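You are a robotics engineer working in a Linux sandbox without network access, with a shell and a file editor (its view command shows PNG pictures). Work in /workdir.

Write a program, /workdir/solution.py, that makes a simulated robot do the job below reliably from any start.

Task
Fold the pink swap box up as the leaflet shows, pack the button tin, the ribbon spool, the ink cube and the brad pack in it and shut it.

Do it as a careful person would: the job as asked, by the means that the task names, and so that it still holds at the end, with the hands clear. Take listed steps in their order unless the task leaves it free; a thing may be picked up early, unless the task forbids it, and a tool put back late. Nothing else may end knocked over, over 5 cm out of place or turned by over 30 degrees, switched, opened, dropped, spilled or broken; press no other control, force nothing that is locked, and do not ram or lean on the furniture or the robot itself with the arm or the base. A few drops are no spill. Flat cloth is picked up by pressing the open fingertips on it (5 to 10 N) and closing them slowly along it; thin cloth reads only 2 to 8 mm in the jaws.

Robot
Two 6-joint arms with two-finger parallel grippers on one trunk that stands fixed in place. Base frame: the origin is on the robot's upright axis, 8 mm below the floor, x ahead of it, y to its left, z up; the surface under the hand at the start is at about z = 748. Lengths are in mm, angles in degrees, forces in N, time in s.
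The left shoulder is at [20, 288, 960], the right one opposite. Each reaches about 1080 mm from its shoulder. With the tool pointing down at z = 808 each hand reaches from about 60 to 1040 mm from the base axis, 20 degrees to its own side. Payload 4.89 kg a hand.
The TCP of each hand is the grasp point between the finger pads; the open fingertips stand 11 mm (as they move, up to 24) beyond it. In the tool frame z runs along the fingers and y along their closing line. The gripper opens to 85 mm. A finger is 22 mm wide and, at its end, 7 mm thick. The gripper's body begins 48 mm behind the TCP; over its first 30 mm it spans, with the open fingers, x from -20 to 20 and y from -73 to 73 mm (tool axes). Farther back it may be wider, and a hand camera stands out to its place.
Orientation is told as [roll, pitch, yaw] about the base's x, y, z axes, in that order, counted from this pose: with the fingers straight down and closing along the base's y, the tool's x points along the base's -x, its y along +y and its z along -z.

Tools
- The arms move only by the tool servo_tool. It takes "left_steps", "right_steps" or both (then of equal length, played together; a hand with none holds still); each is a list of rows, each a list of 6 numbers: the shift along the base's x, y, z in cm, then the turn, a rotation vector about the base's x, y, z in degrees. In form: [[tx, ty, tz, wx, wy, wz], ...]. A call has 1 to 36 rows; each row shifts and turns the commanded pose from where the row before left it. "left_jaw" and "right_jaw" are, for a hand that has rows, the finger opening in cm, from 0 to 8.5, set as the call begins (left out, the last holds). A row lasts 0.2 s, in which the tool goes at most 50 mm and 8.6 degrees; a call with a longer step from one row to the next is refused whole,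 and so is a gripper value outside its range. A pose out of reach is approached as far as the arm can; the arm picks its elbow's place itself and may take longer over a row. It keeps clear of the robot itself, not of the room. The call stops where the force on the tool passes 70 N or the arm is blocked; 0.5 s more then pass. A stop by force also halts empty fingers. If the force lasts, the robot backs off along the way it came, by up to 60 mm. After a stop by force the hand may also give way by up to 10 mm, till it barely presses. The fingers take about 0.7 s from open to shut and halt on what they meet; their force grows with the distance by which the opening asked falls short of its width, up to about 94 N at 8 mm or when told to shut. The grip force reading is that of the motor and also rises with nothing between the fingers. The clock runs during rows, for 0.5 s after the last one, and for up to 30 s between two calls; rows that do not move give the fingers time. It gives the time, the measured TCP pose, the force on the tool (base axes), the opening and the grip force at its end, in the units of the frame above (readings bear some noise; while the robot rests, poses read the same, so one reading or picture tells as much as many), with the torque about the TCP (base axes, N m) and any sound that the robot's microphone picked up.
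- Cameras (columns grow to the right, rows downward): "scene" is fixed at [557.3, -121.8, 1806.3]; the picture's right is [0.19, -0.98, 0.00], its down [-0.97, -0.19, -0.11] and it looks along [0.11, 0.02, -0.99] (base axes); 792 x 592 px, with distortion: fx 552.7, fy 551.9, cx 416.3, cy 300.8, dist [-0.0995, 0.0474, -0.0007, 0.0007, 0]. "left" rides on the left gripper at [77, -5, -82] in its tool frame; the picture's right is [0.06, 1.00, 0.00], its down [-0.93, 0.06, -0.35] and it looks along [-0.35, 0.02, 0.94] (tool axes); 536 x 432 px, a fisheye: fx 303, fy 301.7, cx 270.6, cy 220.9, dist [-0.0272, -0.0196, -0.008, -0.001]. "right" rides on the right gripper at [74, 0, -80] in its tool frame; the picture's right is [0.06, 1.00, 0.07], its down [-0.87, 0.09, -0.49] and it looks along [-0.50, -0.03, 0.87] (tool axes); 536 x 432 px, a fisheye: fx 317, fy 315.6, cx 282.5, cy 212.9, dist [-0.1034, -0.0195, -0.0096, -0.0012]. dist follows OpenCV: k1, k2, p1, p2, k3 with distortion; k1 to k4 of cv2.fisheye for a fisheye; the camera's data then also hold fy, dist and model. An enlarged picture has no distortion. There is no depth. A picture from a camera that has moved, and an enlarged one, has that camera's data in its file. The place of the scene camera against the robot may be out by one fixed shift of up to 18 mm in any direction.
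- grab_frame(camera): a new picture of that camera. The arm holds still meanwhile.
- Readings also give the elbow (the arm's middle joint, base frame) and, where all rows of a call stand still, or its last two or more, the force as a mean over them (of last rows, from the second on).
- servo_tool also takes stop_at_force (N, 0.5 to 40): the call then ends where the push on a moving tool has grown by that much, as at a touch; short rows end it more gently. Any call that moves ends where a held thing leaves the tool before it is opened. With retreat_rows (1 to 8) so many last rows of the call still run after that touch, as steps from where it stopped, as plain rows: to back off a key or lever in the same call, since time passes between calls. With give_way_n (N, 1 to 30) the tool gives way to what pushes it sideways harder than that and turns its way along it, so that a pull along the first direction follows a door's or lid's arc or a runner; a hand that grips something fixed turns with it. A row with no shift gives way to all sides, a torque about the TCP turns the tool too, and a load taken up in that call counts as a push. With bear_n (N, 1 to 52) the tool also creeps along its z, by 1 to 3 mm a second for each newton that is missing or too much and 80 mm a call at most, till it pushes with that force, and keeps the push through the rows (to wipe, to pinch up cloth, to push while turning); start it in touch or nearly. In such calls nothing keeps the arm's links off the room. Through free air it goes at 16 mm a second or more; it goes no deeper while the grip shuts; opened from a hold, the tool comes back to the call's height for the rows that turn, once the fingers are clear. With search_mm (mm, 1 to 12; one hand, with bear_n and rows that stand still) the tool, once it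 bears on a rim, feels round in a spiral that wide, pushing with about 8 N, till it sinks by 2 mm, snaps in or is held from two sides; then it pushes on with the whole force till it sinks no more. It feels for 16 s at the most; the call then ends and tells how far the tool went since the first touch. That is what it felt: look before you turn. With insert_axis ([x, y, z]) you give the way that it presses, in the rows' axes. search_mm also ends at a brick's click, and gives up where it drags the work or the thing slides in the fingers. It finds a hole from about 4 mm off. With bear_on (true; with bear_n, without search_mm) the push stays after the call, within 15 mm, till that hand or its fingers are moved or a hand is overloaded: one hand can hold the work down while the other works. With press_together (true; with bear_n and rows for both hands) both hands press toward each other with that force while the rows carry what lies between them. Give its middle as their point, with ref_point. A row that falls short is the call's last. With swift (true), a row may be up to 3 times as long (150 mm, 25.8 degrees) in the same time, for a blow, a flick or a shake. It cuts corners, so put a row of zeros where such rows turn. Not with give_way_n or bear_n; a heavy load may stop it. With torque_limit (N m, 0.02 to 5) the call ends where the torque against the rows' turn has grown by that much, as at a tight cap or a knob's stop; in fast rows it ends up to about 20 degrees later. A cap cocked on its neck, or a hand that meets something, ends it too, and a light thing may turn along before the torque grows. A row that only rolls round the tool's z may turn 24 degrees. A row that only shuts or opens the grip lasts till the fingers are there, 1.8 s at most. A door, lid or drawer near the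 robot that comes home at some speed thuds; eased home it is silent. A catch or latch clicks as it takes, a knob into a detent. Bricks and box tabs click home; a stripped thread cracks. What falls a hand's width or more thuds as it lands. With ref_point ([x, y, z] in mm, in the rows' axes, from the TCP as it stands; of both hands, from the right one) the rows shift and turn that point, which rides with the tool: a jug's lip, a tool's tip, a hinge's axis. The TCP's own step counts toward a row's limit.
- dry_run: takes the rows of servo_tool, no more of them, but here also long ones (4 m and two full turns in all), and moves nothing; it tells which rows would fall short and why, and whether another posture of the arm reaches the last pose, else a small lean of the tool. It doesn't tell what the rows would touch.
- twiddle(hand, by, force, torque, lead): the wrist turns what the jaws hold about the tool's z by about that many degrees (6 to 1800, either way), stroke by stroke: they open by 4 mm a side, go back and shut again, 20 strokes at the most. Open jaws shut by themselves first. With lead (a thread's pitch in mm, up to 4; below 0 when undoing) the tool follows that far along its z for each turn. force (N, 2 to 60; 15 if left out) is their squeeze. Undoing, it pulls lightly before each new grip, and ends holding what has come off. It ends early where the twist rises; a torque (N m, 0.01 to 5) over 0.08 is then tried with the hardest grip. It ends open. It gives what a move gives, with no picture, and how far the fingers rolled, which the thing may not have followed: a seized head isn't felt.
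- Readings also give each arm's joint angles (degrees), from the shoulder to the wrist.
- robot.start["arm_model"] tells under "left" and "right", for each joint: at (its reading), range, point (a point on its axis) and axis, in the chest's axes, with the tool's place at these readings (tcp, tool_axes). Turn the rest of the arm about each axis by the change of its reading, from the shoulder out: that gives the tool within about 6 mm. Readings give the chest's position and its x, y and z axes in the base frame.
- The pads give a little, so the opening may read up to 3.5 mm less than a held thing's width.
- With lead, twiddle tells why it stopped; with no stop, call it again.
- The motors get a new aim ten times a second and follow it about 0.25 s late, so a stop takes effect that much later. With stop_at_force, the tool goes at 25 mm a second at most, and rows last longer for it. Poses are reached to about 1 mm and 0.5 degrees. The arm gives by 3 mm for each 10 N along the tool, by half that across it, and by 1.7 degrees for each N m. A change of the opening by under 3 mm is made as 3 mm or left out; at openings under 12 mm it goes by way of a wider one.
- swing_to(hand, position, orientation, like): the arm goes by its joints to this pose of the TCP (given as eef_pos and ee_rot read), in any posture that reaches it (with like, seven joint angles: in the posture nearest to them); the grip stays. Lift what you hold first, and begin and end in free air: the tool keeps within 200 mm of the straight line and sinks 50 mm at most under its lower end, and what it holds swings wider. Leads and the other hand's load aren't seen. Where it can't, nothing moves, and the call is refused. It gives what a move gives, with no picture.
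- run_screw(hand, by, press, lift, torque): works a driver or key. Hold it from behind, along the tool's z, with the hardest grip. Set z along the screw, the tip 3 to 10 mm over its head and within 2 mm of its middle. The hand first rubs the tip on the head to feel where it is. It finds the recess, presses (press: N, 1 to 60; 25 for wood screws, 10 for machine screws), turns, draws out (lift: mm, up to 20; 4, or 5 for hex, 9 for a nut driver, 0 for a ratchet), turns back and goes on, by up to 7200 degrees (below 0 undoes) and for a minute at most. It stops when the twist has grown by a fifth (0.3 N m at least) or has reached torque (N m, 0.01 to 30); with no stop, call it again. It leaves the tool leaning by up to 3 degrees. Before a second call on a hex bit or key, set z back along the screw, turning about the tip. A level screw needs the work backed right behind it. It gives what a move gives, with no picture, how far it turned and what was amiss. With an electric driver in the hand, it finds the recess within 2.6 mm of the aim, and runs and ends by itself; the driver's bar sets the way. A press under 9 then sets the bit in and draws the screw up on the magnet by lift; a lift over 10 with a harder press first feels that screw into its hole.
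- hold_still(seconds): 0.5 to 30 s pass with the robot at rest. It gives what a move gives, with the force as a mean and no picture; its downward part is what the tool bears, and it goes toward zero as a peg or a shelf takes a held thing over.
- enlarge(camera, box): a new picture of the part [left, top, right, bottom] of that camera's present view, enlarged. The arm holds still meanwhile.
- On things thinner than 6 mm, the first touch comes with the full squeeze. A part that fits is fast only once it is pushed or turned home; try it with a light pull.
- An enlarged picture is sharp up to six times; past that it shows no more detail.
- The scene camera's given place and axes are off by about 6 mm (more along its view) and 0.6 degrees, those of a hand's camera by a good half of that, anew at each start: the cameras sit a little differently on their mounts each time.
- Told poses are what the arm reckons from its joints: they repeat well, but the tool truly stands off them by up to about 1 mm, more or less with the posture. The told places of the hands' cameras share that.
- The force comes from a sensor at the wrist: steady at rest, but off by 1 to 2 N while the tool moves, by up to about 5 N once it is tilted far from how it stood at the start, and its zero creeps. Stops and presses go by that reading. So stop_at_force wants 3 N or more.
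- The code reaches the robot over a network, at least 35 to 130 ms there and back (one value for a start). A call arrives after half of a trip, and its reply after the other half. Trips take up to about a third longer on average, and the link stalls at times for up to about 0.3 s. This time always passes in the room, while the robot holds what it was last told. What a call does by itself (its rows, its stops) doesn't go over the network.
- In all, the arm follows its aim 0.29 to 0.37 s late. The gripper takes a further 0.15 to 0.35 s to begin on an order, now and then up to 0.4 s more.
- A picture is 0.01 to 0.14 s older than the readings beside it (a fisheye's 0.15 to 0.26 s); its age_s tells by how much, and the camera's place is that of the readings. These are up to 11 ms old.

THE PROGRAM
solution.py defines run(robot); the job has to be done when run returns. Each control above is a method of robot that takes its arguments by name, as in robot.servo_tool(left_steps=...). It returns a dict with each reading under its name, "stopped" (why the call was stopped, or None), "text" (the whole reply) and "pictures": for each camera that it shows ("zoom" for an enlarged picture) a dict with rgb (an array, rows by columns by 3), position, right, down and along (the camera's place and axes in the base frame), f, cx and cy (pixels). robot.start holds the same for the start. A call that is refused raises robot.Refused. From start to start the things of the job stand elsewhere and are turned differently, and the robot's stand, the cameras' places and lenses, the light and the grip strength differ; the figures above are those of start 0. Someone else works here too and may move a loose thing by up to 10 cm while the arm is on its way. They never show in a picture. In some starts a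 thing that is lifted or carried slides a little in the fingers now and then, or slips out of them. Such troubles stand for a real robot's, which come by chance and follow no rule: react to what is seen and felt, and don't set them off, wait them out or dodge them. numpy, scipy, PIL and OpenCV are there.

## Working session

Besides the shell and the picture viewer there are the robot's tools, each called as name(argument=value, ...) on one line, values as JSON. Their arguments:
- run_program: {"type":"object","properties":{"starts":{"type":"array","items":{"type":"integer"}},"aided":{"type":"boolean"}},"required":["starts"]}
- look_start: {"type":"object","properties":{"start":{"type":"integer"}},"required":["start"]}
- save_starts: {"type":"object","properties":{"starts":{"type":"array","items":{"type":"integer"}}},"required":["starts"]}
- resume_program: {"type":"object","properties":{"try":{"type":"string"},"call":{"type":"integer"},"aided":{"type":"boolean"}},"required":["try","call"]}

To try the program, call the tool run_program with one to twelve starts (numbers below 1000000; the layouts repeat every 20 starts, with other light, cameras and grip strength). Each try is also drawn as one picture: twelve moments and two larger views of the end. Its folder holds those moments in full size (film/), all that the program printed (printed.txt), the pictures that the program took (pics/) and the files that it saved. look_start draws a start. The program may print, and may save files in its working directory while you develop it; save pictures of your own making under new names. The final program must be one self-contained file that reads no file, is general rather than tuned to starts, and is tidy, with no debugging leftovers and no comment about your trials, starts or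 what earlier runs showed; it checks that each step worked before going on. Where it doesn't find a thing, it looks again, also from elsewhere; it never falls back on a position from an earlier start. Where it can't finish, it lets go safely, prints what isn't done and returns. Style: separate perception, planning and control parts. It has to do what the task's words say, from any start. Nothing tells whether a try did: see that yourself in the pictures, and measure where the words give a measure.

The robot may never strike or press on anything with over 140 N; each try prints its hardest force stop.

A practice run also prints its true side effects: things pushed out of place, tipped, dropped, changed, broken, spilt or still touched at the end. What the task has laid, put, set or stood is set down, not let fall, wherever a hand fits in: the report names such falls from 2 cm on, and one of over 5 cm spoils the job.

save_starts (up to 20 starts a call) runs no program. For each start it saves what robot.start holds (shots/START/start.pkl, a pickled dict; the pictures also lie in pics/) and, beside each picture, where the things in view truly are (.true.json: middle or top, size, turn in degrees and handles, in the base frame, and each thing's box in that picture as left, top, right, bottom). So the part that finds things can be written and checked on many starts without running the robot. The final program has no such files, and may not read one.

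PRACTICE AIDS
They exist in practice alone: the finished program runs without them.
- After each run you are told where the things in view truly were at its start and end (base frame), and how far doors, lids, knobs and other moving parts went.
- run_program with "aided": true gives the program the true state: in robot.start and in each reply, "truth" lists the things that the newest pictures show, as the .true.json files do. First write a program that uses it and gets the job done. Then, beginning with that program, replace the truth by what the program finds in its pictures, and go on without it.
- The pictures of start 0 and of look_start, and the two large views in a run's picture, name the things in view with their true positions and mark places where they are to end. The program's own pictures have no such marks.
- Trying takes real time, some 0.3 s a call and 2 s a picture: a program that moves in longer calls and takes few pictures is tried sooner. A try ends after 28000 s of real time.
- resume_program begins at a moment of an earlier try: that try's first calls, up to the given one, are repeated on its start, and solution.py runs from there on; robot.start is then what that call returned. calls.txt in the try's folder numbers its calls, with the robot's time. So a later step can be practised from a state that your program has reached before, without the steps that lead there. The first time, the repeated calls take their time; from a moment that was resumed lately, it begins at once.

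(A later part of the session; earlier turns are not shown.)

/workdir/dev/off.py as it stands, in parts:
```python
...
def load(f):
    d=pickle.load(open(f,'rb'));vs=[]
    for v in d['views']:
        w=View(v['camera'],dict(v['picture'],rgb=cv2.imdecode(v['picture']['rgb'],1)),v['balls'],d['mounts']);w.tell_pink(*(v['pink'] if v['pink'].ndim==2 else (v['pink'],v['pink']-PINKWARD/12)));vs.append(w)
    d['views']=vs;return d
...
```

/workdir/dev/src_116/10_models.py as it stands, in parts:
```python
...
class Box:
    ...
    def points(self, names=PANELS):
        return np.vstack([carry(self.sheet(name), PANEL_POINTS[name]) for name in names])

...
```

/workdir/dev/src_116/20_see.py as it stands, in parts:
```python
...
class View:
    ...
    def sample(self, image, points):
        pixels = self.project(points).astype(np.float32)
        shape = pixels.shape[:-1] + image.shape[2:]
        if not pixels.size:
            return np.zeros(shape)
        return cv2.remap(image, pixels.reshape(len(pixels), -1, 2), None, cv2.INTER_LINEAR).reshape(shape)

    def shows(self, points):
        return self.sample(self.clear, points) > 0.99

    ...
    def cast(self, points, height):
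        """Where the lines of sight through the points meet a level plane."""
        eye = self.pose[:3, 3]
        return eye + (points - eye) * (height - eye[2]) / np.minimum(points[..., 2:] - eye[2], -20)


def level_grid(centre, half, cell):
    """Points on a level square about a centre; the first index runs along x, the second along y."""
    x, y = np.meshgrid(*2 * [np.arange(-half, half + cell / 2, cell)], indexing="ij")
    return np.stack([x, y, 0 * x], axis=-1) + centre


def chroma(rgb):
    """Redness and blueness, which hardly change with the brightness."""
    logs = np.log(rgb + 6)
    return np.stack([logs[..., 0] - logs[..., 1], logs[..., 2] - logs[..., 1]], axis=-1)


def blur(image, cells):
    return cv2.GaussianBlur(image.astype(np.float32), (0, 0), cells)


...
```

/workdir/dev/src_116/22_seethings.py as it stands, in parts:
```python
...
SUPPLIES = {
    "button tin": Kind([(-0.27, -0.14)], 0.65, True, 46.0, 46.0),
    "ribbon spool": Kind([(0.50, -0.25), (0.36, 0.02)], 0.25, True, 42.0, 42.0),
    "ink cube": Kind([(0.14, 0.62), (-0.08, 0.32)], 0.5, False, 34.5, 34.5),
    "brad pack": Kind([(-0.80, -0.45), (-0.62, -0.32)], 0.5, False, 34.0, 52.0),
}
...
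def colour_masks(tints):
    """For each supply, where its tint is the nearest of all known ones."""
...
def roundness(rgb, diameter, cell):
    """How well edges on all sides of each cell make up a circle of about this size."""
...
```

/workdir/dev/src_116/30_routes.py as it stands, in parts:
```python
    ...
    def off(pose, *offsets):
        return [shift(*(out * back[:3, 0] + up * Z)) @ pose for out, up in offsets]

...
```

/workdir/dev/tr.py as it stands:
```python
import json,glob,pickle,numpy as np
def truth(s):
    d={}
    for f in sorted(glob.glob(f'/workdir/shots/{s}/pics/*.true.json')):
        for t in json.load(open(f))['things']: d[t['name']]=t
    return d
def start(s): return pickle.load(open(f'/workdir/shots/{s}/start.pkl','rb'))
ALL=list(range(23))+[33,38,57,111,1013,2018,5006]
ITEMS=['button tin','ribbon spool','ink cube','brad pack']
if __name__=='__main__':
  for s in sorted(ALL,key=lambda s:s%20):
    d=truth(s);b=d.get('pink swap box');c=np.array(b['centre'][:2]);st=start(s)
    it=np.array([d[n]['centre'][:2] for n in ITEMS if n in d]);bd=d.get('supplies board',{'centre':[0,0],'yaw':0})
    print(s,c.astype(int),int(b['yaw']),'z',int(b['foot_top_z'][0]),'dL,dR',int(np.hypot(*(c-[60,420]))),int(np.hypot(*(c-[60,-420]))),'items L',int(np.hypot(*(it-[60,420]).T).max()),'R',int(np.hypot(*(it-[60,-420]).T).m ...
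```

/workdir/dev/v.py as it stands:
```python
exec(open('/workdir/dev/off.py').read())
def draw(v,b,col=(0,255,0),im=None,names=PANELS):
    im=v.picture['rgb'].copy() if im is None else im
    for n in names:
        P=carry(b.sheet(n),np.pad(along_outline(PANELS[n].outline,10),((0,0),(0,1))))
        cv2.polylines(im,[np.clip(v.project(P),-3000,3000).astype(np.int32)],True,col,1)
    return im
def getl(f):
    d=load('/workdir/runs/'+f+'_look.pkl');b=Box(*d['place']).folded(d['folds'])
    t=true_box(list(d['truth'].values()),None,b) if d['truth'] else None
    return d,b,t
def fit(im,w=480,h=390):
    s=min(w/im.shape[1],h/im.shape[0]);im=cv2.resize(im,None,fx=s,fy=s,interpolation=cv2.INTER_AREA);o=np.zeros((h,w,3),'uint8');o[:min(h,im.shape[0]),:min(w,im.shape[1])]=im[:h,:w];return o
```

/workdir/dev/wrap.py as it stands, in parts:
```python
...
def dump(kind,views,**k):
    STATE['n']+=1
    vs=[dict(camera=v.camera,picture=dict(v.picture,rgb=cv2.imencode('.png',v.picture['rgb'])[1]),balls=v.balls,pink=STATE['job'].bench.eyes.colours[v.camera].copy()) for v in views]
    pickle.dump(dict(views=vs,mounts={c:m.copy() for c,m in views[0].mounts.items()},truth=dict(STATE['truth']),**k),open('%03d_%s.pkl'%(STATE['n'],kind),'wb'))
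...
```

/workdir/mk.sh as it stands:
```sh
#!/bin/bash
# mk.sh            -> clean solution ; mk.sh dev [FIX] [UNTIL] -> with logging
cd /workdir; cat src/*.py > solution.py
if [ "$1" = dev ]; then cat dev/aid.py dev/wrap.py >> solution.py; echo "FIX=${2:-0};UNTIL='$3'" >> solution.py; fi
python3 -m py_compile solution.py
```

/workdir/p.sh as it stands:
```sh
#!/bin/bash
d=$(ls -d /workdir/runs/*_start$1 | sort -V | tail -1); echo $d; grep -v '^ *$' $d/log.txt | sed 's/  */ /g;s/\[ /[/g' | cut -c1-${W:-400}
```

View /workdir/dev/m.png

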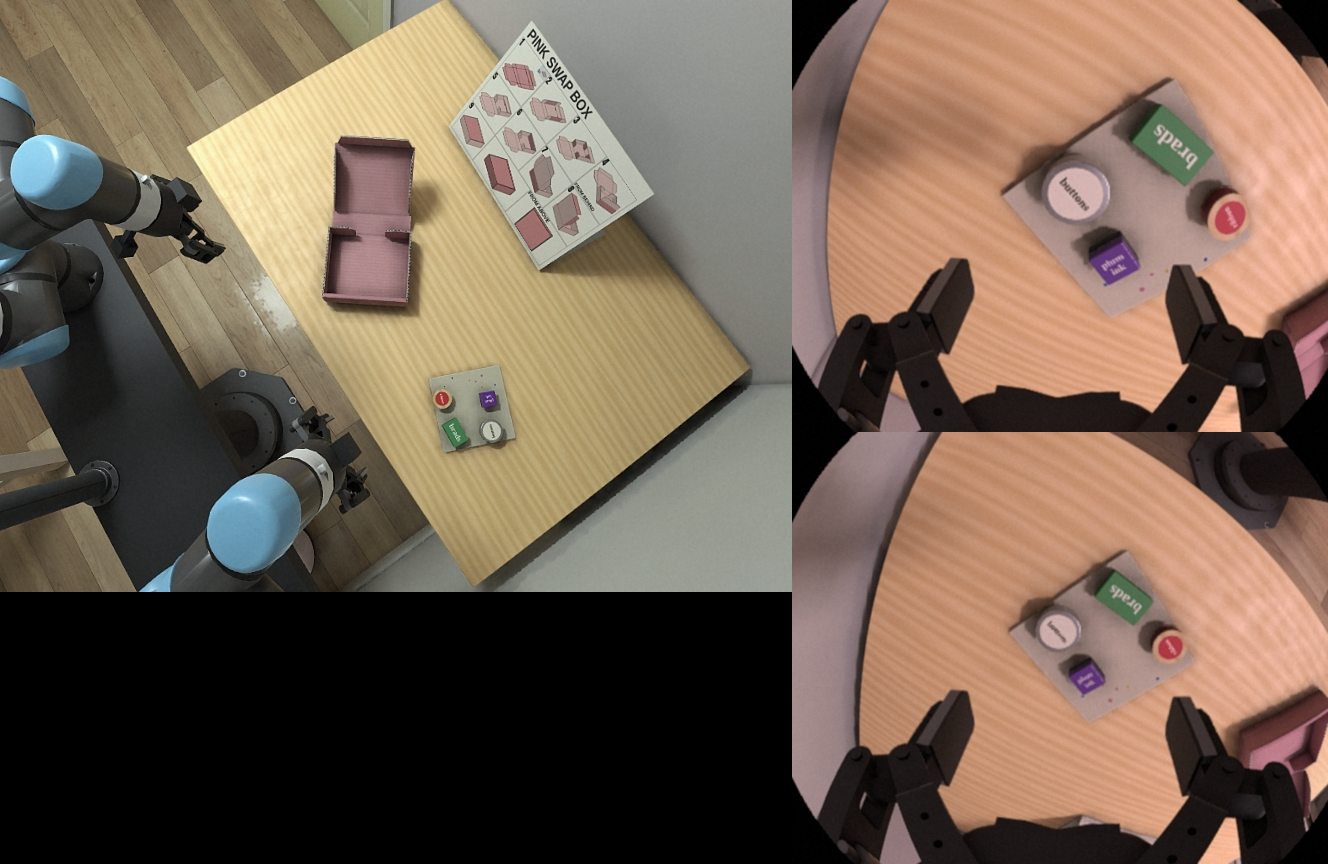

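```bash
cd /workdir && cat src/20_see.py; cat dev/t_items.py; cat dev/t_items2.py; cat dev/mk_itemset.py; cat runs/117_start442/pics/339_right.json; ls itemset | wc -l; cat dev/wrap.py
```

```text
# ======================================================================================
# Perception: pictures
# ======================================================================================

PINKWARD = np.array([3.0, 1.7], np.float32)


class View:
    """One picture, with the camera's place and the parts of the arms that may hide things."""

    def __init__(self, camera, picture, balls, mounts):
        self.camera, self.picture, self.balls, self.mounts = camera, picture, balls, mounts
        self.rgb = cv2.GaussianBlur(picture["rgb"].astype(np.float32), (0, 0), 0.7)
        self.told = np.eye(4)
        self.told[:3] = np.column_stack([picture[key] for key in ("right", "down", "along", "position")])
        self.clear = self.unmasked()
        self.chroma, self.pink, self.pinkness = chroma(self.rgb), None, None

    @property
    def pose(self):
        """The told pose, put right by what has been found out about this camera's mount."""
        error = self.mounts[self.camera].reshape(2, 3)
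        move, spin = error @ self.told[:3, :3] if self.camera == "scene" else error
        return self.told @ shift(*move) @ turn(spin)

    def project(self, points):
        x, y, z = np.moveaxis(carry(inverse(self.pose), points), -1, 0)
        lens, spread = self.picture, np.maximum(np.hypot(x, y), 1e-9)
        k = np.zeros(5) if lens.get("dist") is None else lens["dist"]
        angle = np.arctan2(spread, z)
        if lens.get("model") == "fisheye":
            scale = np.where(angle < 1.1, angle * np.polyval([*k[3::-1], 1], angle ** 2), 9) / spread
            u, v = x * scale, y * scale
        else:
            x, y = (np.tan(np.minimum(angle, 1.2)) / spread * part for part in (x, y))
            square = x * x + y * y
            scale = np.polyval([k[4], k[1], k[0], 1], np.minimum(square, 1.3))
            u = x * scale + 2 * k[2] * x * y + k[3] * (square + 2 * x * x)
            v = y * scale + 2 * k[3] * x * y + k[2] * (square + 2 * y * y)
        return np.stack([lens["f"] * u + lens["cx"], (lens.get("fy") or lens["f"]) * v + lens["cy"]], axis=-1)

    def unmasked(self):
        """1 where the picture shows the room, 0 where it shows the robot or the lens's dark rim."""
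        clear = np.ones(self.rgb.shape[:2], np.float32)
        if self.picture.get("model") == "fisheye":
            rim = self.project(carry(self.pose, circle(sin(54)) + cos(54) * Z))
            clear = cv2.fillPoly(0 * clear, [rim.astype(np.int32)], 1.0)
        eye = self.pose[:3, 3]
        for centre, radius in zip(*self.balls):
            sight = unit(centre - eye)
            if np.linalg.norm(centre - eye) > 2 * radius and sight @ self.pose[:3, 2] > 0.3:
                side = unit(np.cross(sight, self.pose[:3, 0]))
                rim = self.project(centre + circle(radius + 3) @ [side, np.cross(sight, side), sight])
                cv2.fillPoly(clear, [np.clip(rim, -5000, 5000).astype(np.int32)], 0.0)
        return clear

    def grain(self, place):
        """How wide a pixel is at a place."""
        return np.linalg.norm(self.pose[:3, 3] - place[:3]) / self.picture["f"]

    def sample(self, image, points):
        pixels = self.project(points).astype(np.float32)
        shape = pixels.shape[:-1] + image.shape[2:]
        if not pixels.size:
            return np.zeros(shape)
        return cv2.remap(image, pixels.reshape(len(pixels), -1, 2), None, cv2.INTER_LINEAR).reshape(shape)

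    def shows(self, points):
        return self.sample(self.clear, points) > 0.99

    def tell_pink(self, pink, table):
        """Scale the colours from 0, for grey and for the table, to 1 for the card."""
        tint, contrast = self.chroma - pink, pink - table
        pinkness = 1 + np.minimum(tint @ PINKWARD, tint @ contrast / max(contrast @ contrast, 0.15 ** 2))
        self.pink, self.pinkness = pink, np.clip(pinkness, 0, 1).astype(np.float32)

    def cast(self, points, height):
        """Where the lines of sight through the points meet a level plane."""
        eye = self.pose[:3, 3]
        return eye + (points - eye) * (height - eye[2]) / np.minimum(points[..., 2:] - eye[2], -20)


def level_grid(centre, half, cell):
    """Points on a level square about a centre; the first index runs along x, the second along y."""
    x, y = np.meshgrid(*2 * [np.arange(-half, half + cell / 2, cell)], indexing="ij")
    return np.stack([x, y, 0 * x], axis=-1) + centre


def chroma(rgb):
    """Redness and blueness, which hardly change with the brightness."""
    logs = np.log(rgb + 6)
    return np.stack([logs[..., 0] - logs[..., 1], logs[..., 2] - logs[..., 1]], axis=-1)


def blur(image, cells):
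    return cv2.GaussianBlur(image.astype(np.float32), (0, 0), cells)


def correlate(image, kernel):
    return cv2.filter2D(image.astype(np.float32), -1, kernel.astype(np.float32),
                        borderType=cv2.BORDER_CONSTANT)


def peak(image):
    return np.unravel_index(image.argmax(), image.shape)


exec(open('/workdir/dev/off.py').read())
from multiprocessing import Pool
def one(f):
    d=load(f);v=d['views'][0];out=[]
    for n,kind in SUPPLIES.items():
        t=d['truth'].get(n)
        if not t or n!=d['name']: continue
        c=np.array(t['centre'],float)+(0,0,9.7*kind.round);g=level_grid(c,0.375*kind.width,1.0)
        if not v.shows(level_grid(c,kind.length/2+2,4.)).all(): continue
        T=blur(v.sample(v.chroma,g),1.0)-v.pink;own=colour_masks(T)[n].mean()
        G=level_grid(c,260,2.0);M=colour_masks(blur(v.sample(v.chroma,G),.5)-v.pink)[n]
        seen=ndimage.minimum_filter(v.shows(G)&(G[...,0]>STAND_FRONT),int(kind.length/2),mode='constant')
        sh=ndimage.uniform_filter(M.astype('f4'),int(.375*kind.width))*seen*(np.linalg.norm(G-c,axis=-1)>50)
        i=find_item(v,n,np.array([*c[:2],d['centre'][2]]),100)
        out.append((n,v.camera=='scene',f[5:-9],own,sh.max(),None if i is None else np.linalg.norm((i.place-c)[:2]),np.median(T,axis=(0,1))))
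    return out
F=sorted(glob.glob('runs/0[5-9]*/*_item.pkl'));R=sum(Pool(2).map(one,F),[]);print(len(F),len(R))
for n in SUPPLIES:
    for sc in (True,False):
        r=sorted([x for x in R if x[0]==n and x[1]==sc],key=lambda x:x[3])
        print(n,'scene' if sc else 'hand',len(r),'own',[(x[2],round(float(x[3]),2)) for x in r[:2]],'med %.2f'%r[len(r)//2][3],'other',[(x[2],round(float(x[4]),2)) for x in sorted(r,key=lambda x:-x[4])[:2]],'err max %.1f'%max(x[5] or 0 for x in r),'missed',[x[2] for x in r if x[5] is None][:6])
exec(open('/workdir/dev/off.py').read())
from multiprocessing import Pool
def one(f):
    d=load(f);v=d['views'][0];out=[]
    known=[n for n in SUPPLIES if n in d['truth']]
    if not known: return out
    c0=np.mean([d['truth'][n]['centre'] for n in known if d['name'] in (n,None)] or [d['centre']],axis=0);cell=1.5
    for n in known:
        if d['name'] not in (n,None): continue
        kind=SUPPLIES[n];c=np.array(d['truth'][n]['centre'],float)+(0,0,9.7*kind.round)
        G=level_grid(c,300,cell);M=colour_masks(blur(v.sample(v.chroma,G),1.0)-v.pink)[n]
        seen=ndimage.minimum_filter(v.shows(G)&(G[...,0]>STAND_FRONT),int(kind.length/cell),mode='constant')
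        sh=ndimage.uniform_filter(M.astype('f4'),int(.75*kind.width/cell))*seen;D=np.linalg.norm(G-c,axis=-1)
        if kind.round:
            r=roundness(v.sample(v.rgb,G),kind.width,cell);k=peak(r*(D<14));own=(sh[k],r[k]);fs=r*(sh>kind.cover)*(D>30);vis=seen[k]
        else: own=((sh*(D<14)).max(),1);fs=sh*(D>50);vis=seen[D<8].all()
        out.append((n,v.camera=='scene',f,bool(vis),*map(float,own),float(fs.max()),G[peak(fs)]))
    return out
F=sorted(glob.glob('runs/0[6-9]*/*_item.pkl')+glob.glob('itemset/*.pkl'));R=sum(Pool(2).map(one,F,4),[]);print(len(F),len(R));pickle.dump(R,open('/tmp/it2.pkl','wb'))
s=lambda f:f.replace('runs/','').replace('itemset/','').replace('_item.pkl','').replace('start','')
for n in SUPPLIES:
    r=[x for x in R if x[0]==n];v=[x for x in r if x[3]]
    print(n,len(v),'\n share',[(s(x[2]),round(x[4],2)) for x in sorted(v,key=lambda x:x[4])[:6]],'\n round',[(s(x[2]),round(x[5],2)) for x in sorted(v,key=lambda x:x[5])[:6] if x[5]<1],'\n false',[(s(x[2]),round(x[6],2)) for x in sorted(r,key=lambda x:-x[6])[:6]])
exec(open('/workdir/dev/off.py').read())
from multiprocessing import Pool
os.makedirs('/workdir/itemset',exist_ok=True)
def one(n):
    if os.path.exists('/workdir/itemset/%d.done'%n): return n,'cached'
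    job=Job(Fake(tr.start(n)));b=job.bench;T=tr.truth(n);t=true_box(list(T.values()))
    try: b.find_blank(10.0,list(b.eyes.first.values()))
    except Exception as e: return n,'FAIL'
    for c,v in b.eyes.first.items():
        vs=[dict(camera=c,picture=dict(v.picture,rgb=cv2.imencode('.png',v.picture['rgb'])[1]),balls=v.balls,pink=b.eyes.colours[c].copy())]
        learnt=not np.allclose(b.eyes.colours[c][0],(0.3,0.05))
        if learnt: pickle.dump(dict(views=vs,mounts={c:m.copy() for c,m in v.mounts.items()},truth=T,name=None,centre=np.array([0,0,t.place[2]+6])),open('/workdir/itemset/%d_%s_item.pkl'%(n,c),'wb'))
    v=b.eyes.first['scene'];L=find_leaflet(v,b.box)
    open('/workdir/itemset/%d.done'%n,'w')
    return n,(round(agreement(b.box,list(b.eyes.first.values())),2),L is not None,np.abs(wrap(b.box.place-t.place)).max().round(1))
R=dict(Pool(2).map(one,sorted(int(os.path.basename(d)) for d in glob.glob('shots/*'))))
print([(n,r) for n,r in R.items() if r=='FAIL' or r!='cached' and (r[0]<0.75 or not r[1] or r[2]>8)])
{"position": [581.6, -406.9, 960.7], "right": [-0.4943, 0.8677, -0.0522], "down": [0.7728, 0.4662, 0.4306], "along": [0.398, 0.1726, -0.901], "f": 297.7, "cx": 273.5, "cy": 217.4, "fy": 296.4, "dist": [-0.0416, -0.0152, -0.0077, -0.0014], "model": "fisheye", "age_s": 0.184}456

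LOG=open('log.txt','w',buffering=1);_run=run;STATE={'truth':{},'n':0}
def log(*a,**k): print(*a,file=LOG,**k)
def dump(kind,views,**k):
    STATE['n']+=1
    vs=[dict(camera=v.camera,picture=dict(v.picture,rgb=cv2.imencode('.png',v.picture['rgb'])[1]),balls=v.balls,pink=STATE['job'].bench.eyes.colours[v.camera].copy()) for v in views]
    pickle.dump(dict(views=vs,mounts={c:m.copy() for c,m in views[0].mounts.items()},truth=dict(STATE['truth']),**k),open('%03d_%s.pkl'%(STATE['n'],kind),'wb'))
class Spy:
    def __init__(s,r): s.r=r;s.start=r.start;s.Refused=r.Refused;s.calls=0
    def __getattr__(s,n):
        def f(**a):
            r=getattr(s.r,n)(**a);s.calls+=1
            if n in('servo_tool','hold_still'): STATE['truth']={}
            STATE['truth'].update({t['name']:t for t in r.get('truth',[])})
            if r.get('stopped') and not 'stop_at_force' in a or 'out of reach' in r['text']: log('\n  STOP@%d'%s.calls,r['stopped'],[l for l in r['text'].splitlines() if 'reach' in l])
            return r
        return f
def fshow(b,t=None):
    old=STATE.get('folds',{});STATE['folds']=dict(b.folds);err={n:v-t.seen[n] for n,v in b.folds.items() if t and n in t.seen and abs(v-t.seen[n])>3.5}
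    return ' '.join('%s=%.0f'%(SHORT[n],v)+('(%+.0f)'%err[n] if n in err else '') for n,v in b.folds.items() if abs(v-old.get(n,0))>1.5 or n in err)
def tbox(b): return true_box(list(STATE['truth'].values()),None,b) if STATE['truth'] else None
_track=track_box
def track_box(box,views,scans=(),settled=()):
    dump('look',views,place=box.place,folds=box.folds,scans=scans,settled=settled);f=_track(box,views,scans,settled);t=tbox(box)
    log('\n  L%d'%STATE['n'],f and ('moved %s'%(f.place-box.place).round()[[0,1,3]] if abs(f.place-box.place).max()>4 else '')+(' err %s'%wrap(f.place-t.place) if t and abs(wrap(f.place-t.place)).max()>2 else ''),f and '%.2f'%agreement(f,views),f and fshow(f,t))
    if FIX and t and (not f or max([abs(f.folds[n]-v) for n,v in t.seen.items() if n not in FRONT[1:]]+[0])>4):
        log('  FIX');f=(f or t).folded(t.seen)
    return f
_find=find_item
def find_item(view,name,centre,half):
    dump('item',[view],name=name,centre=centre,half=half);i=_find(view,name,centre,half);t=STATE['truth'].get(name)
    log(' I%d'%STATE['n'],name[:3],i and (np.r_[(i.place-t['centre'])[:2],(i.yaw-t['yaw']+45)%90-45][:3-SUPPLIES[name].round] if t else i.place[:2]),end='');return i
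def spy(cls,name,after):
    f=getattr(cls,name)
    def g(s,*a,**k):
        try: r=f(s,*a,**k)
        except Blocked as e: after(s,'!',*a);raise
        try: after(s,r,*a)
        except Exception as e: log('LOGERR',e)
        return r
    setattr(cls,name,g)
spy(Rig,'feel',lambda s,r,h,way,un,p:log(' feel %.1fmm %.1fN'%(r@way if not isinstance(r,str) else 0,(un-s.force(h))@way),end=''))
spy(Rig,'tow',lambda s,r,h,w,f:log(' tow %.1fmm %.0fN grip %.0fN'%((s.aims[h]-w[-1])[2,3],s.force(h)[2],s.now[h+'_grasp_force']),end=''))
spy(Rig,'press',lambda s,r,h,p,d:log(' press %s %.0fN'%(h[0],s.force(h)[2]),end=''))
spy(Rig,'lower',lambda s,r,h,p,f:log(' lower',r,'%.1fmm'%(s.pose(h)-p)[2,3],end=''))
spy(Rig,'holding',lambda s,r,h,f=8:(r or f>1) and log(' g%.1f/%.0fN'%(s.gap(h),s.now[h+'_grasp_force']),end=''))
spy(Rig,'brace',lambda s,r,h,f:log(' brace',(s.force(h)-f).round().astype(int),end=''))
_agr=agreement
def agreement(*a): STATE['agr']=_agr(*a);return STATE['agr']
spy(Bench,'glance',lambda s,r,h:log(' gl',r if isinstance(r,str) else '%.1f'%np.linalg.norm((r@s.box.pose-s.box.pose)[:2,3]),'%.2f'%STATE['agr'],end=''))
spy(Planner,'roomier',lambda s,r,*a:len(a)>1 and r.any() and log(' room',r[:2],end=''))
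spy(Planner,'spin',lambda s,r,n,b,h,p:log(' spin',h[0],SHORT[n],'%.0f'%r[0],r[2],r[1][:2] if r[1].any() else '',end=''))
def _follow(s,r,h,route,*n):
    t=tbox(STATE['job'].box);log(' %s:%s'%(h[0],'+'.join(n)),(STATE['job'].box.pose[:3,:3].T@s.force(h)).round().astype(int),show(t,'fw wt iw' if 'rock' in route else 'bw l f lbe rbe').split(']')[1] if t and n and 'put' not in route else '',s.heard[STATE.get('h',0):].replace('heard',''),end='');STATE['h']=len(s.heard)
spy(Rig,'follow',_follow)
_f2=Rig.follow
def _split(s,h,route,*n):
    for part in ([n[:2],n[2:3],n[3:]] if 'swing' in n else [n]): _f2(s,h,route,*part)
Rig.follow=_split
def _wait(s,r,t):
    b=STATE['job'].box;t=tbox(b);log(' dwell',*['%.0fN'%np.linalg.norm(s.force(h)) for h in HANDS],*['%s=%.0f'%(SHORT[n],v) for n,v in (t.seen if t else {}).items() if abs(v-b.folds[n])>3],end='')
spy(Rig,'wait',_wait)
_attempt=Job.attempt
def attempt(s,step):
    STATE['job']=s
    def st(k):
        nm=getattr(step,'func',step).__name__;log('\n#',nm,*getattr(step,'args',()),k or '','t=%.0f c%d'%(s.rig.now['t'],s.rig.robot.calls),s.rig.heard[STATE.get('h',0):],end='');STATE['h']=len(s.rig.heard)
        if not k:
            e=s.bench.eyes;pickle.dump(dict(place=s.box.place,folds=s.box.folds,settled=s.bench.settled,sides=s.sides,leaflet=s.bench.leaflet,items=[tuple(i) for i in s.bench.items.values()],mounts=e.mounts,pinks=e.colours,first={c:dict(v.picture,rgb=v.picture['rgb'].shape) for c,v in e.first.items()},poses=e.first_poses,outlines=s.planner.outlines,ground=s.planner.ground,step=STATE.setdefault('step',0)),open('state_%d.pkl'%s.rig.robot.calls,'wb'));STATE['step']+=1
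        if nm==UNTIL: raise Trouble('enough')
        try: return step(k)
        except Blocked as e: log(' BLOCKED',e);raise
    return _attempt(s,st)
Job.attempt=attempt
def run(robot):
    t=time.time()
    try: _run(Spy(robot))
    except Exception:
        import traceback;print(traceback.format_exc()[-900:])
    log('\nreal',time.time()-t)

spy(Planner,'relief',lambda s,r,b,p,sc:log(' RELIEF %.0f'%sc,r[:2],end=''))
spy(Job,'take_places',lambda s,r,p:log(' stage',r if isinstance(r,str) else '%.0f'%r.score,end=''))
spy(Job,'sweep_wing',lambda s,r,h,w,ro:log(' SPRING',r if isinstance(r,str) else '%.1f'%r,end=''))
_bw=Job.bend_wing
def bend_wing(job,h,wing,route):
    mv=Rig.move;H=inverse(job.box.hinge(wing));o=OTHER[h];f0=job.rig.force(h)
    def move(s,*a,**k):
        try: mv(s,*a,**k)
        finally:
            if STATE.get('fine'): s.robot.grab_frame(camera=h);s.robot.grab_frame(camera='scene')
            t=tbox(job.box);tw=STATE['truth'].get('pink swap box '+wing.replace('wing','lid wing'))
            if STATE.get('fine'): log('\n tip',carry(H@s.pose(h),(0,0,fingertip(0)))[[0,2]].round(),'piv',tw and carry(H,tw['pivot']).round(),'F',(H[:3,:3]@(s.force(h)-f0)).round(1),'T%.2f g%.1f/%.0f'%(s.now[o+'_ft_torque'][2],s.gap(o),s.now[o+'_grasp_force']),t and show(t,'lw rw bw'),end='')
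            else: log(' g%.1f/%.0fN'%(s.gap(o),np.linalg.norm(s.force(h)-f0)),end='')
    Rig.move=move
    try: return _bw(job,h,wing,route)
    finally: Rig.move=mv
Job.bend_wing=bend_wing
```

```bash
cd /workdir && ./mk.sh dev && tail -n 2 solution.py
```

```text
Job.bend_wing=bend_wing
FIX=0;UNTIL=''
```

run_program(starts=[442,449], aided=true)

```text
start 442: the program ran to its end; ended at 607 s after 360 calls; force stops 0; side effects: none; picture: runs/118_start442/film.png
truly, at the start (base frame, mm): pink swap box middle [619.0, 73.0, 750.0], turned -22.0 degrees; button tin middle [644.0, -370.0, 765.0], turned 70.0 degrees; pink swap box inside top [620.0, 75.0, 752.0], turned -22.0 degrees; ribbon spool middle [596.0, -256.0, 764.0], turned -110.0 degrees; ink cube middle [679.0, -313.0, 765.0], turned 156.0 degrees; brad pack middle [579.0, -330.0, 764.0], turned -95.0 degrees; pink swap box front wall middle [579.0, -26.0, 750.0], turned to -0.0 degrees (shut 90.0, open 0.0); pink swap box left side middle [511.0, 117.0, 750.0], turned to 0.0 degrees (shut 90.0, open 0.0); pink swap box left front ear middle [470.0, 18.0, 750.0], turned to -0.0 degrees (shut 90.0, open 0.0); pink swap box wall top middle [568.0, -52.0, 750.0], turned to -0.0 degrees (shut 90.0, open 0.0); pink swap box inner wall middle [557.0, -78.0, 750.0], turned to -0.0 degrees (shut 90.0, open 0.0); pink swap box back wall middle [659.0, 172.0, 750.0], turned to -0.0 degrees (shut 90.0, open 0.0); pink swap box right side middle [727.0, 29.0, 750.0], turned to 0.0 degrees (shut 90.0, open 0.0); pink swap box right front ear middle [686.0, -71.0, 750.0], turned to -0.0 degrees (shut 90.0, open 0.0); pink swap box left back ear middle [551.0, 215.0, 750.0], turned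 to 0.0 degrees (shut 90.0, open 0.0); supplies board middle [641.0, -311.0, 752.0], turned 66.0 degrees
truly, at the end (base frame, mm): pink swap box middle [632.0, 73.0, 750.0], turned -39.0 degrees; button tin middle [644.0, -370.0, 765.0], turned 70.0 degrees; pink swap box inside top [633.0, 75.0, 752.0], turned -39.0 degrees; ribbon spool middle [596.0, -256.0, 764.0], turned -110.0 degrees; ink cube middle [679.0, -313.0, 765.0], turned 156.0 degrees; brad pack middle [579.0, -330.0, 764.0], turned -95.0 degrees; pink swap box wall top middle [583.0, 12.0, 800.0], turned to 92.1 degrees (shut 90.0, open 0.0); pink swap box left side middle [561.0, 131.0, 775.0], turned to 90.2 degrees (shut 90.0, open 0.0); pink swap box front wall middle [580.0, 10.0, 775.0], turned to 89.4 degrees (shut 90.0, open 0.0); pink swap box left lid wing middle [683.0, 269.0, 829.0], turned to 97.6 degrees (shut 90.0, open 0.0); pink swap box inner wall middle [585.0, 15.0, 775.0], turned to 87.1 degrees (shut 90.0, open 0.0); pink swap box left front ear middle [534.0, 52.0, 775.0], turned to 89.6 degrees (shut 90.0, open 0.0); pink swap box left back ear middle [633.0, 174.0, 775.0], turned to 88.5 degrees (shut 90.0, open 0.0); supplies board middle [641.0, -311.0, 752.0], turned 66.0 degrees; pink swap box right side middle [703.0, 15.0, 775.0], turned to 90.0 degrees (shut 90.0, open 0.0); pink swap box lid middle [753.0, 222.0, 811.0], turned to 12.8 degrees (shut 90.0, open 0.0)
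truly, parts that move: pink swap box front wall turns from 90 (shut) to 0 (open) degrees: -0 at the start, -0 to 90.5 on the way, 89.4 at the end; pink swap box left side turns from 90 (shut) to 0 (open) degrees: 0 at the start, 0 to 159.5 on the way, 90.2 at the end; pink swap box left front ear turns from 90 (shut) to 0 (open) degrees: -0 at the start, -74 to 148.5 on the way, 89.6 at the end; pink swap box wall top turns from 90 (shut) to 0 (open) degrees: -0 at the start, -0 to 98.1 on the way, 92.1 at the end; pink swap box inner wall turns from 90 (shut) to 0 (open) degrees: -0 at the start, -0 to 115.3 on the way, 87.1 at the end; pink swap box back wall turns from 90 (shut) to 0 (open) degrees: -0 at the start, -0.4 to 86.3 on the way, 21.1 at the end; pink swap box right side turns from 90 (shut) to 0 (open) degrees: 0 at the start, 0 to 158.5 on the way, 90 at the end; pink swap box right front ear turns from 90 (shut) to 0 (open) degrees: -0 at the start, -70.9 to 147.2 on the way, 89.6 at the end
Stopped: the button tin is no longer where it was. Not done: pack the button tin; pack the ribbon spool; pack the ink cube; pack the brad pack; shut the box.

start 449: the program ran to its end; ended at 836 s after 503 calls; force stops 0; side effects: none; picture: runs/118_start449/film.png
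truly, at the start (base frame, mm): pink swap box middle [544.0, 93.0, 747.0], turned -70.0 degrees; button tin middle [441.0, -205.0, 761.0], turned 14.0 degrees; pink swap box inside top [545.0, 94.0, 748.0], turned -70.0 degrees; ribbon spool middle [474.0, -332.0, 761.0], turned 78.0 degrees; ink cube middle [434.0, -261.0, 761.0], turned -11.0 degrees; brad pack middle [524.0, -224.0, 760.0], turned -120.0 degrees; supplies board middle [471.0, -258.0, 748.0], turned -120.0 degrees; pink swap box right side middle [583.0, -17.0, 747.0], turned to 0.0 degrees (shut 90.0, open 0.0); pink swap box back wall middle [644.0, 129.0, 747.0], turned to -0.0 degrees (shut 90.0, open 0.0); pink swap box front wall middle [443.0, 57.0, 747.0], turned to -0.0 degrees (shut 90.0, open 0.0); pink swap box right back ear middle [683.0, 19.0, 747.0], turned to 0.0 degrees (shut 90.0, open 0.0); pink swap box right front ear middle [482.0, -53.0, 747.0], turned to -0.0 degrees (shut 90.0, open 0.0); pink swap box wall top middle [417.0, 47.0, 747.0], turned to -0.0 degrees (shut 90.0, open 0.0); pink swap box left side middle [505.0, 203.0, 747.0], turned to 0.0 degrees (shut 90.0, open 0.0); pink swap box inner wall middle [390.0, 38.0, 747.0], turned to -0.0 degrees (shut 90.0, open 0.0); pink swap box left back ear middle [605.0, 238.0, 747.0], turned to 0.0 degrees (shut 90.0, open 0.0)
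truly, at the end (base frame, mm): pink swap box middle [488.0, 38.0, 747.0], turned -64.0 degrees; button tin middle [453.0, 52.0, 758.0], turned -19.0 degrees; pink swap box inside top [490.0, 39.0, 748.0], turned -64.0 degrees; ribbon spool middle [510.0, 82.0, 758.0], turned 74.0 degrees; ink cube middle [478.0, -7.0, 758.0], turned 25.0 degrees; brad pack middle [537.0, 22.0, 757.0], turned -154.0 degrees; pink swap box wall top middle [417.0, 4.0, 797.0], turned to 92.1 degrees (shut 90.0, open 0.0); pink swap box right front ear middle [444.0, -52.0, 772.0], turned to 89.6 degrees (shut 90.0, open 0.0); pink swap box left side middle [448.0, 121.0, 772.0], turned to 90.0 degrees (shut 90.0, open 0.0); pink swap box left lid wing middle [455.0, 117.0, 775.0], turned to 94.8 degrees (shut 90.0, open 0.0); pink swap box front wall middle [414.0, 3.0, 772.0], turned to 89.4 degrees (shut 90.0, open 0.0); pink swap box inner wall middle [421.0, 6.0, 772.0], turned to 87.1 degrees (shut 90.0, open 0.0); pink swap box lid flap middle [425.0, 8.0, 771.0], turned to 85.3 degrees (shut 90.0, open 0.0); pink swap box right side middle [528.0, -44.0, 772.0], turned to 90.0 degrees (shut 90.0, open 0.0); pink swap box right lid wing middle [529.0, -37.0, 775.0], turned to 93.4 degrees (shut 90.0, open 0.0); pink swap box lid middle [494.0, 41.0, 794.0], turned to 94.4 degrees (shut 90.0, open 0.0)
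truly, parts that move: pink swap box right side turns from 90 (shut) to 0 (open) degrees: 0 at the start, 0 to 158.3 on the way, 90 at the end; pink swap box back wall turns from 90 (shut) to 0 (open) degrees: -0 at the start, -0.3 to 90.5 on the way, 87.6 at the end; pink swap box front wall turns from 90 (shut) to 0 (open) degrees: -0 at the start, -0 to 90.5 on the way, 89.4 at the end; pink swap box right back ear turns from 90 (shut) to 0 (open) degrees: 0 at the start, -70.3 to 150.4 on the way, 89.5 at the end; pink swap box right front ear turns from 90 (shut) to 0 (open) degrees: -0 at the start, -70.4 to 145.7 on the way, 89.6 at the end; pink swap box wall top turns from 90 (shut) to 0 (open) degrees: -0 at the start, -0 to 98.4 on the way, 92.1 at the end; pink swap box left side turns from 90 (shut) to 0 (open) degrees: 0 at the start, 0 to 156.6 on the way, 90 at the end; pink swap box inner wall turns from 90 (shut) to 0 (open) degrees: -0 at the start, -0 to 118.5 on the way, 87.1 at the end
The box is folded, packed and shut.
```

```bash
cd /workdir && W=500 ./p.sh 442 | tail -n 14; W=900 ./p.sh 449 | sed -n '/# shape_lid/,/# pack button/p'
```

```text
 L21 0.87 bw=21 l=13 f=63
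# pack button tin t=523 c278 I22 but None I23 but None BLOCKED the button tin is no longer where it was
 L24 0.87 
# pack button tin 1 t=536 c290 I25 but [1.2 -0.2] I26 but None I27 but None BLOCKED the button tin is no longer where it was
 L28 0.87 
# pack button tin 2 t=550 c304 I29 but [1.2 -0.2] I30 but None I31 but None BLOCKED the button tin is no longer where it was
 L32 0.89 lw=101(+4)
# pack button tin 3 t=564 c318 I33 but [1.2 -0.2] I34 but None I35 but None BLOCKED the button tin is no longer where it was
 L36 0.87 lw=96
# pack button tin 4 t=578 c332 I37 but [1.2 -0.2] I38 but None I39 but None BLOCKED the button tin is no longer where it was
 L40 0.86 
# pack button tin 5 t=593 c346 I41 but [1.2 -0.2] I42 but None I43 but None BLOCKED the button tin is no longer where it was
 L44 0.85 
real 891.0931434631348
# shape_lid t=392 c223 spin l lw 34 90 [30. 0.] spin l rw 33 0 [30. 0.] spin l f 36 0 [30. 0.] gl 0.8 0.91 stage 39 press r 27N l: [0 2 1] tow 0.8mm -5N grip 31N dwell 6N 27N f=-3 l=7 bw=85
 L22 0.93 bw=54 l=35 rw=2
 spin l lw 33 90 [30. 0.] l: [-1 0 -1] r:near [1 -2 -1] t0 bw=57 l=33 f=0 lbe=89 rbe=88 g3.2/3N g3.2/8N g3.6/8N g3.6/6N g3.6/5N g3.6/6N g2.8/3N dwell 3N 5N lw=163 dwell 1N 3N lw=95 r:leave [2 -2 -1] t0 bw=56 l=34 f=0 lbe=89 rbe=88 SPRING 3.2
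 L23 0.92 f=-2 lw=97 rw=-2
 spin l rw 33 -75 l: [0 1 0] r:near [1 0 0] t0 bw=56 l=34 f=0 lbe=89 rbe=88 g3.2/3N g3.2/6N g3.6/6N g3.6/6N g3.6/5N g3.2/5N g3.2/4N dwell 4N 4N rw=160 lw=95 dwell 1N 0N rw=94 lw=95 r:leave [0 0 0] t0 bw=56 l=34 f=0 lbe=89 rbe=88 SPRING 4.3
 L24 0.91 bw=54 f=2 lw=95 rw=94
 spin l f 35 -15 l: [-1 1 1] 
 L25 0.89 bw=56 f=0
 press r 34N dwell 4N 33N f=114 l=25 bw=4 lw=95 rw=94 l: [0 0 0] 
 L26 0.93 bw=20 l=16 f=64
# pack button tin t=536 c295 I27 but [-1.7 1. ] lower False 0.2mm g43.5/3N g43.5/18N g43.5/18N gl 0.6 0.79 g43.5/19N lower True 5.4mm r:leave [0 0 0] I28 but [-2.9 -0.1]
```

```bash
cd /workdir && python3 - <<'E'
exec(open('dev/off.py').read())
for f in sorted(glob.glob('runs/118_start442/*_item.pkl'))[:12]:
    d=load(f);v=d['views'][0];n=d['name'];kind=SUPPLIES[n]
    if n not in d['truth']: print(f,'no truth');continue
    c=np.array(d['truth'][n]['centre'],float)+(0,0,9.7*kind.round);g=level_grid(c,0.375*kind.width,1.0)
    T=blur(v.sample(v.chroma,g),1.0)-v.pink
    G=level_grid(c,60,1.0);r=roundness(v.sample(v.rgb,G),kind.width,1.0)
    b=np.array(d['truth']['supplies board']['centre'],float) if 'supplies board' in d['truth'] else c
    print(f[-12:],v.camera,n,v.pink.round(2),np.median(T,axis=(0,1)).round(2),colour_masks(T)[n].mean().round(2),r.max().round(2),'board',np.median(v.sample(v.chroma,level_grid(b,8,1.))-v.pink,axis=(0,1)).round(2))
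E
```

```text
001_item.pkl scene brad pack [0.2 0. ] [-0.7 -0.4] 0.95 0.16 board [-0.2 -0.1]
002_item.pkl scene ink cube [0.2 0. ] [0.1 0.6] 0.99 0.58 board [-0.2 -0.1]
003_item.pkl scene ribbon spool [0.2 0. ] [ 0.4 -0.2] 0.62 0.84 board [-0.2 -0.1]
004_item.pkl scene button tin [0.2 0. ] [-0.2 -0.1] 1.0 0.89 board [-0.2 -0.1]
022_item.pkl right button tin [ 0.3 -0. ] [-0.1  0. ] 0.0 0.79 board [-0.1 -0. ]
023_item.pkl right button tin [ 0.3 -0. ] [-0.1  0. ] 0.0 0.86 board [-0.1 -0. ]
025_item.pkl scene button tin [0.2 0. ] [-0.2 -0.1] 1.0 0.9 board [-0.2 -0.1]
026_item.pkl right button tin [ 0.3 -0. ] [-0.1  0. ] 0.0 0.8 board [-0.1 -0. ]
027_item.pkl right button tin [ 0.3 -0. ] [-0.1  0. ] 0.0 0.87 board [-0.1 -0. ]
029_item.pkl scene button tin [0.2 0. ] [-0.2 -0.1] 1.0 0.89 board [-0.2 -0.1]
030_item.pkl right button tin [ 0.3 -0. ] [-0.1  0. ] 0.0 0.8 board [-0.1 -0. ]
031_item.pkl right button tin [ 0.3 -0. ] [-0.1  0. ] 0.0 0.86 board [-0.1 -0. ]
```

```bash
cd /workdir && python3 - <<'E'
exec(open('dev/v.py').read())
np.set_printoptions(precision=2,suppress=True)
for f in ['118_start442/005','118_start442/021','118_start449/005','118_start449/026']:
    d,b,t=getl(f)
    raw=pickle.load(open('runs/'+f+'_look.pkl','rb'))
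    for v,r in zip(d['views'],raw['views']):
        P=t.points();s=v.sample(v.chroma,P)[v.shows(P)]
        print(f,v.camera,'learnt',r['pink'].ravel(),'now',np.median(s,axis=0),np.percentile(s[:,0],[10,90]))
for f in sorted(glob.glob('runs/118_start442/*_item.pkl'))[3:6]+sorted(glob.glob('runs/118_start449/*_item.pkl'))[3:5]:
    d=load(f);v=d['views'][0]
    for n,kind in SUPPLIES.items():
        if n not in d['truth']: continue
        c=np.array(d['truth'][n]['centre'],float)+(0,0,9.7*kind.round);g=level_grid(c,0.375*kind.width,1.0)
        T=blur(v.sample(v.chroma,g),1.0)-v.pink
        print(f[-20:],v.camera,n,v.pink,np.median(T,axis=(0,1)),colour_masks(T)[n].mean().round(2))
E
```

```text
118_start442/005 scene learnt [ 0.24  0.01  0.1  -0.3 ] now [0.24 0.01] [0.21 0.25]
118_start442/005 left learnt [ 0.27  0.03  0.14 -0.3 ] now [0.26 0.02] [0.23 0.28]
118_start442/005 right learnt [ 0.28 -0.02  0.16 -0.35] now [ 0.28 -0.02] [0.26 0.31]
118_start442/021 scene learnt [ 0.24  0.01  0.1  -0.3 ] now [0.28 0.  ] [0.1 0.4]
118_start442/021 left learnt [ 0.27  0.03  0.14 -0.3 ] now [0.31 0.02] [0.21 0.41]
118_start442/021 right learnt [ 0.28 -0.02  0.16 -0.35] now [ 0.34 -0.04] [0.18 0.47]Traceback (most recent call last):
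  File "<stdin>", line 4, in <module>
  File "<string>", line 9, in getl
  File "<string>", line 13, in load
FileNotFoundError: [Errno 2] No such file or directory: '/workdir/runs/118_start449/005_look.pkl'
```

```bash
cd /workdir && python3 - <<'E'
exec(open('dev/v.py').read())
np.set_printoptions(precision=2,suppress=True)
for f in sorted(glob.glob('runs/118_start442/*_item.pkl'))[3:6]+sorted(glob.glob('runs/118_start449/*_item.pkl'))[3:7]:
    d=load(f);v=d['views'][0]
    for n,kind in SUPPLIES.items():
        if n not in d['truth']: continue
        c=np.array(d['truth'][n]['centre'],float)+(0,0,9.7*kind.round);g=level_grid(c,0.375*kind.width,1.0)
        T=blur(v.sample(v.chroma,g),1.0)-v.pink
        print(f[-20:],v.camera,n,v.pink,np.median(T,axis=(0,1)),colour_masks(T)[n].mean().round(2),np.median(v.sample(v.rgb,g),axis=(0,1)))
E
ls -d runs/*/ | wc -l; ls runs/*/*_item.pkl | wc -l; df -h . | tail -1; nproc
```

```text
tart442/004_item.pkl scene button tin [0.24 0.01] [-0.25 -0.1 ] 1.0 [182.31 185.31 170.43]
tart442/004_item.pkl scene ribbon spool [0.24 0.01] [ 0.38 -0.18] 0.62 [163.63  90.84  77.82]
tart442/004_item.pkl scene ink cube [0.24 0.01] [0.13 0.61] 0.99 [ 87.59  58.9  118.52]
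tart442/004_item.pkl scene brad pack [0.24 0.01] [-0.73 -0.39] 0.95 [ 70.94 121.84  80.6 ]
tart442/022_item.pkl right button tin [ 0.28 -0.02] [-0.12  0.01] 0.0 [215.52 182.49 180.43]
tart442/022_item.pkl right ribbon spool [ 0.28 -0.02] [0.38 0.09] 0.7 [193.29  95.98  99.11]
tart442/022_item.pkl right ink cube [ 0.28 -0.02] [0.14 0.57] 0.97 [103.43  63.38 127.32]
tart442/022_item.pkl right brad pack [ 0.28 -0.02] [-0.54 -0.25] 0.6 [ 91.35 122.51  90.93]
tart442/023_item.pkl right button tin [ 0.28 -0.02] [-0.12  0.01] 0.0 [213.4  181.16 178.56]
tart442/023_item.pkl right ribbon spool [ 0.28 -0.02] [0.41 0.05] 0.7 [189.36  93.2   93.54]
tart442/023_item.pkl right ink cube [ 0.28 -0.02] [0.15 0.59] 0.98 [103.82  63.64 126.06]
tart442/023_item.pkl right brad pack [ 0.28 -0.02] [-0.55 -0.26] 0.61 [ 85.85 117.95  85.48]
tart449/004_item.pkl left button tin [0.34 0.1 ] [-0.25 -0.14] 1.0 [148.2  135.69 130.45]
tart449/004_item.pkl left ribbon spool [0.34 0.1 ] [ 0.1  -0.11] 0.34 [134.14  57.81  54.79]
tart449/004_item.pkl left ink cube [0.34 0.1 ] [0.1  0.57] 1.0 [71.56 44.04 93.68]
tart449/004_item.pkl left brad pack [0.34 0.1 ] [-0.8  -0.56] 1.0 [60.59 99.77 60.13]
tart449/005_item.pkl left button tin [0.34 0.1 ] [-0.25 -0.14] 1.0 [148.2  135.69 130.45]
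tart449/005_item.pkl left ribbon spool [0.34 0.1 ] [ 0.1  -0.11] 0.34 [134.14  57.81  54.79]
tart449/005_item.pkl left ink cube [0.34 0.1 ] [0.1  0.57] 1.0 [71.56 44.04 93.68]
tart449/005_item.pkl left brad pack [0.34 0.1 ] [-0.8  -0.56] 1.0 [60.59 99.77 60.13]
tart449/006_item.pkl left button tin [0.34 0.1 ] [-0.25 -0.14] 1.0 [148.2  135.69 130.45]
tart449/006_item.pkl left ribbon spool [0.34 0.1 ] [ 0.1  -0.11] 0.34 [134.14  57.81  54.79]
tart449/006_item.pkl left ink cube [0.34 0.1 ] [0.1  0.57] 1.0 [71.56 44.04 93.68]
tart449/006_item.pkl left brad pack [0.34 0.1 ] [-0.8  -0.56] 1.0 [60.59 99.77 60.13]
tart449/007_item.pkl left button tin [0.34 0.1 ] [-0.25 -0.14] 1.0 [148.2  135.69 130.45]
tart449/007_item.pkl left ribbon spool [0.34 0.1 ] [ 0.1  -0.11] 0.34 [134.14  57.81  54.79]
tart449/007_item.pkl left ink cube [0.34 0.1 ] [0.1  0.57] 1.0 [71.56 44.04 93.68]
tart449/007_item.pkl left brad pack [0.34 0.1 ] [-0.8  -0.56] 1.0 [60.59 99.77 60.13]
255
1447
/dev/vda        252G   16G   66G  20% /
2
```

```bash
cd /workdir && cat > dev/t_cast.py <<'E'
exec(open('/workdir/dev/off.py').read())
from multiprocessing import Pool
def one(f):
    raw=pickle.load(open(f,'rb'))['views'][0]['pink']
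    if raw.ndim<2: return []
    d=load(f);v=d['views'][0];t=d['truth'].get('button tin')
    if not t: return []
    c=np.array(t['centre'],float)+(0,0,9.7);g=level_grid(c,15,1.0)
    if not v.shows(level_grid(c,25,4.)).all(): return []
    tin=np.median(v.sample(v.chroma,g),axis=(0,1))
    G=level_grid(c-25*Z,220,6.).reshape(-1,3);s=v.sample(v.chroma,G)[v.shows(G)]
    m=raw[1].copy()
    for k in range(8):
        w=np.exp(-((s-m)**2).sum(1)/(2*(0.12 if k<3 else 0.05)**2));m=w@s/w.sum()
    return [(f,v.camera,raw[0],raw[1],tin,m,np.median(s,axis=0),chroma(v.rgb[v.rgb.max(-1)>12].mean(0)))]
F=sorted(glob.glob('runs/*/*_item.pkl')+glob.glob('itemset/*.pkl'));R=sum(Pool(2).map(one,F,8),[]);print(len(F),len(R));pickle.dump(R,open('/tmp/cast.pkl','wb'))
E
time python3 dev/t_cast.py; python3 - <<'E'
import pickle,numpy as np
np.set_printoptions(precision=2,suppress=True)
R=pickle.load(open('/tmp/cast.pkl','rb'))
for sc in (True,False):
    r=[x for x in R if (x[1]=='scene')==sc]
    P,Tb,tin,m,med,mean=(np.array([x[k] for x in r]) for k in range(2,8))
    for nm,a in (('tin-pink',tin-P),('corr',tin-P-(m-Tb)),('corrmed',tin-P-(med-Tb)),('tin-table',tin-m),('shift',m-Tb)):
        dev=np.linalg.norm(a-np.median(a,0),axis=1);o=np.argsort(-dev)
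        print(sc,nm,len(r),np.median(a,0),a.std(0),np.percentile(dev,[50,90,99,100]),[r[k][0].replace('_item.pkl','')[5:] for k in o[[0,15,30]]])
E
```

```text
1789 1085
True tin-pink 421 [-0.27 -0.12] [0.03 0.03] [0.03 0.06 0.11 0.11] ['et/77_scene', '088_start104/043', '087_start81/005']
True corr 421 [-0.28 -0.1 ] [0.03 0.03] [0.03 0.07 0.12 0.13] ['et/77_scene', '096_start111/003', 'et/208_scene']
True corrmed 421 [-0.28 -0.12] [0.03 0.04] [0.03 0.07 0.13 0.17] ['et/254_scene', '074_start77/004', '104_start102/037']
True tin-table 421 [-0.13  0.21] [0.05 0.13] [0.11 0.25 0.33 0.45] ['087_start92/001', '096_start104/004', 'et/252_scene']
True shift 421 [ 0.01 -0.02] [0.01 0.02] [0.01 0.03 0.07 0.07] ['et/212_scene', '088_start104/027', '096_start104/001']
False tin-pink 664 [-0.27 -0.12] [0.05 0.04] [0.04 0.1  0.2  0.42] ['074_start47/028', '118_start442/035', '096_start104/026']
False corr 664 [-0.28 -0.11] [0.04 0.04] [0.04 0.08 0.16 0.47] ['074_start47/028', '088_start104/022', '088_start100/023']
False corrmed 664 [-0.28 -0.13] [0.05 0.07] [0.05 0.13 0.32 0.47] ['074_start47/024', '096_start112/027', '096_start106/029']
False tin-table 664 [-0.12  0.22] [0.06 0.11] [0.1  0.21 0.33 0.42] ['096_start109/031', '109_start309/034', '104_start303/024']
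False shift 664 [ 0.   -0.01] [0.04 0.06] [0.03 0.11 0.19 0.19] ['118_start442/034', '104_start309/009', '096_start104/022']
real	0m27.312s
user	0m41.624s
sys	0m5.958s
```

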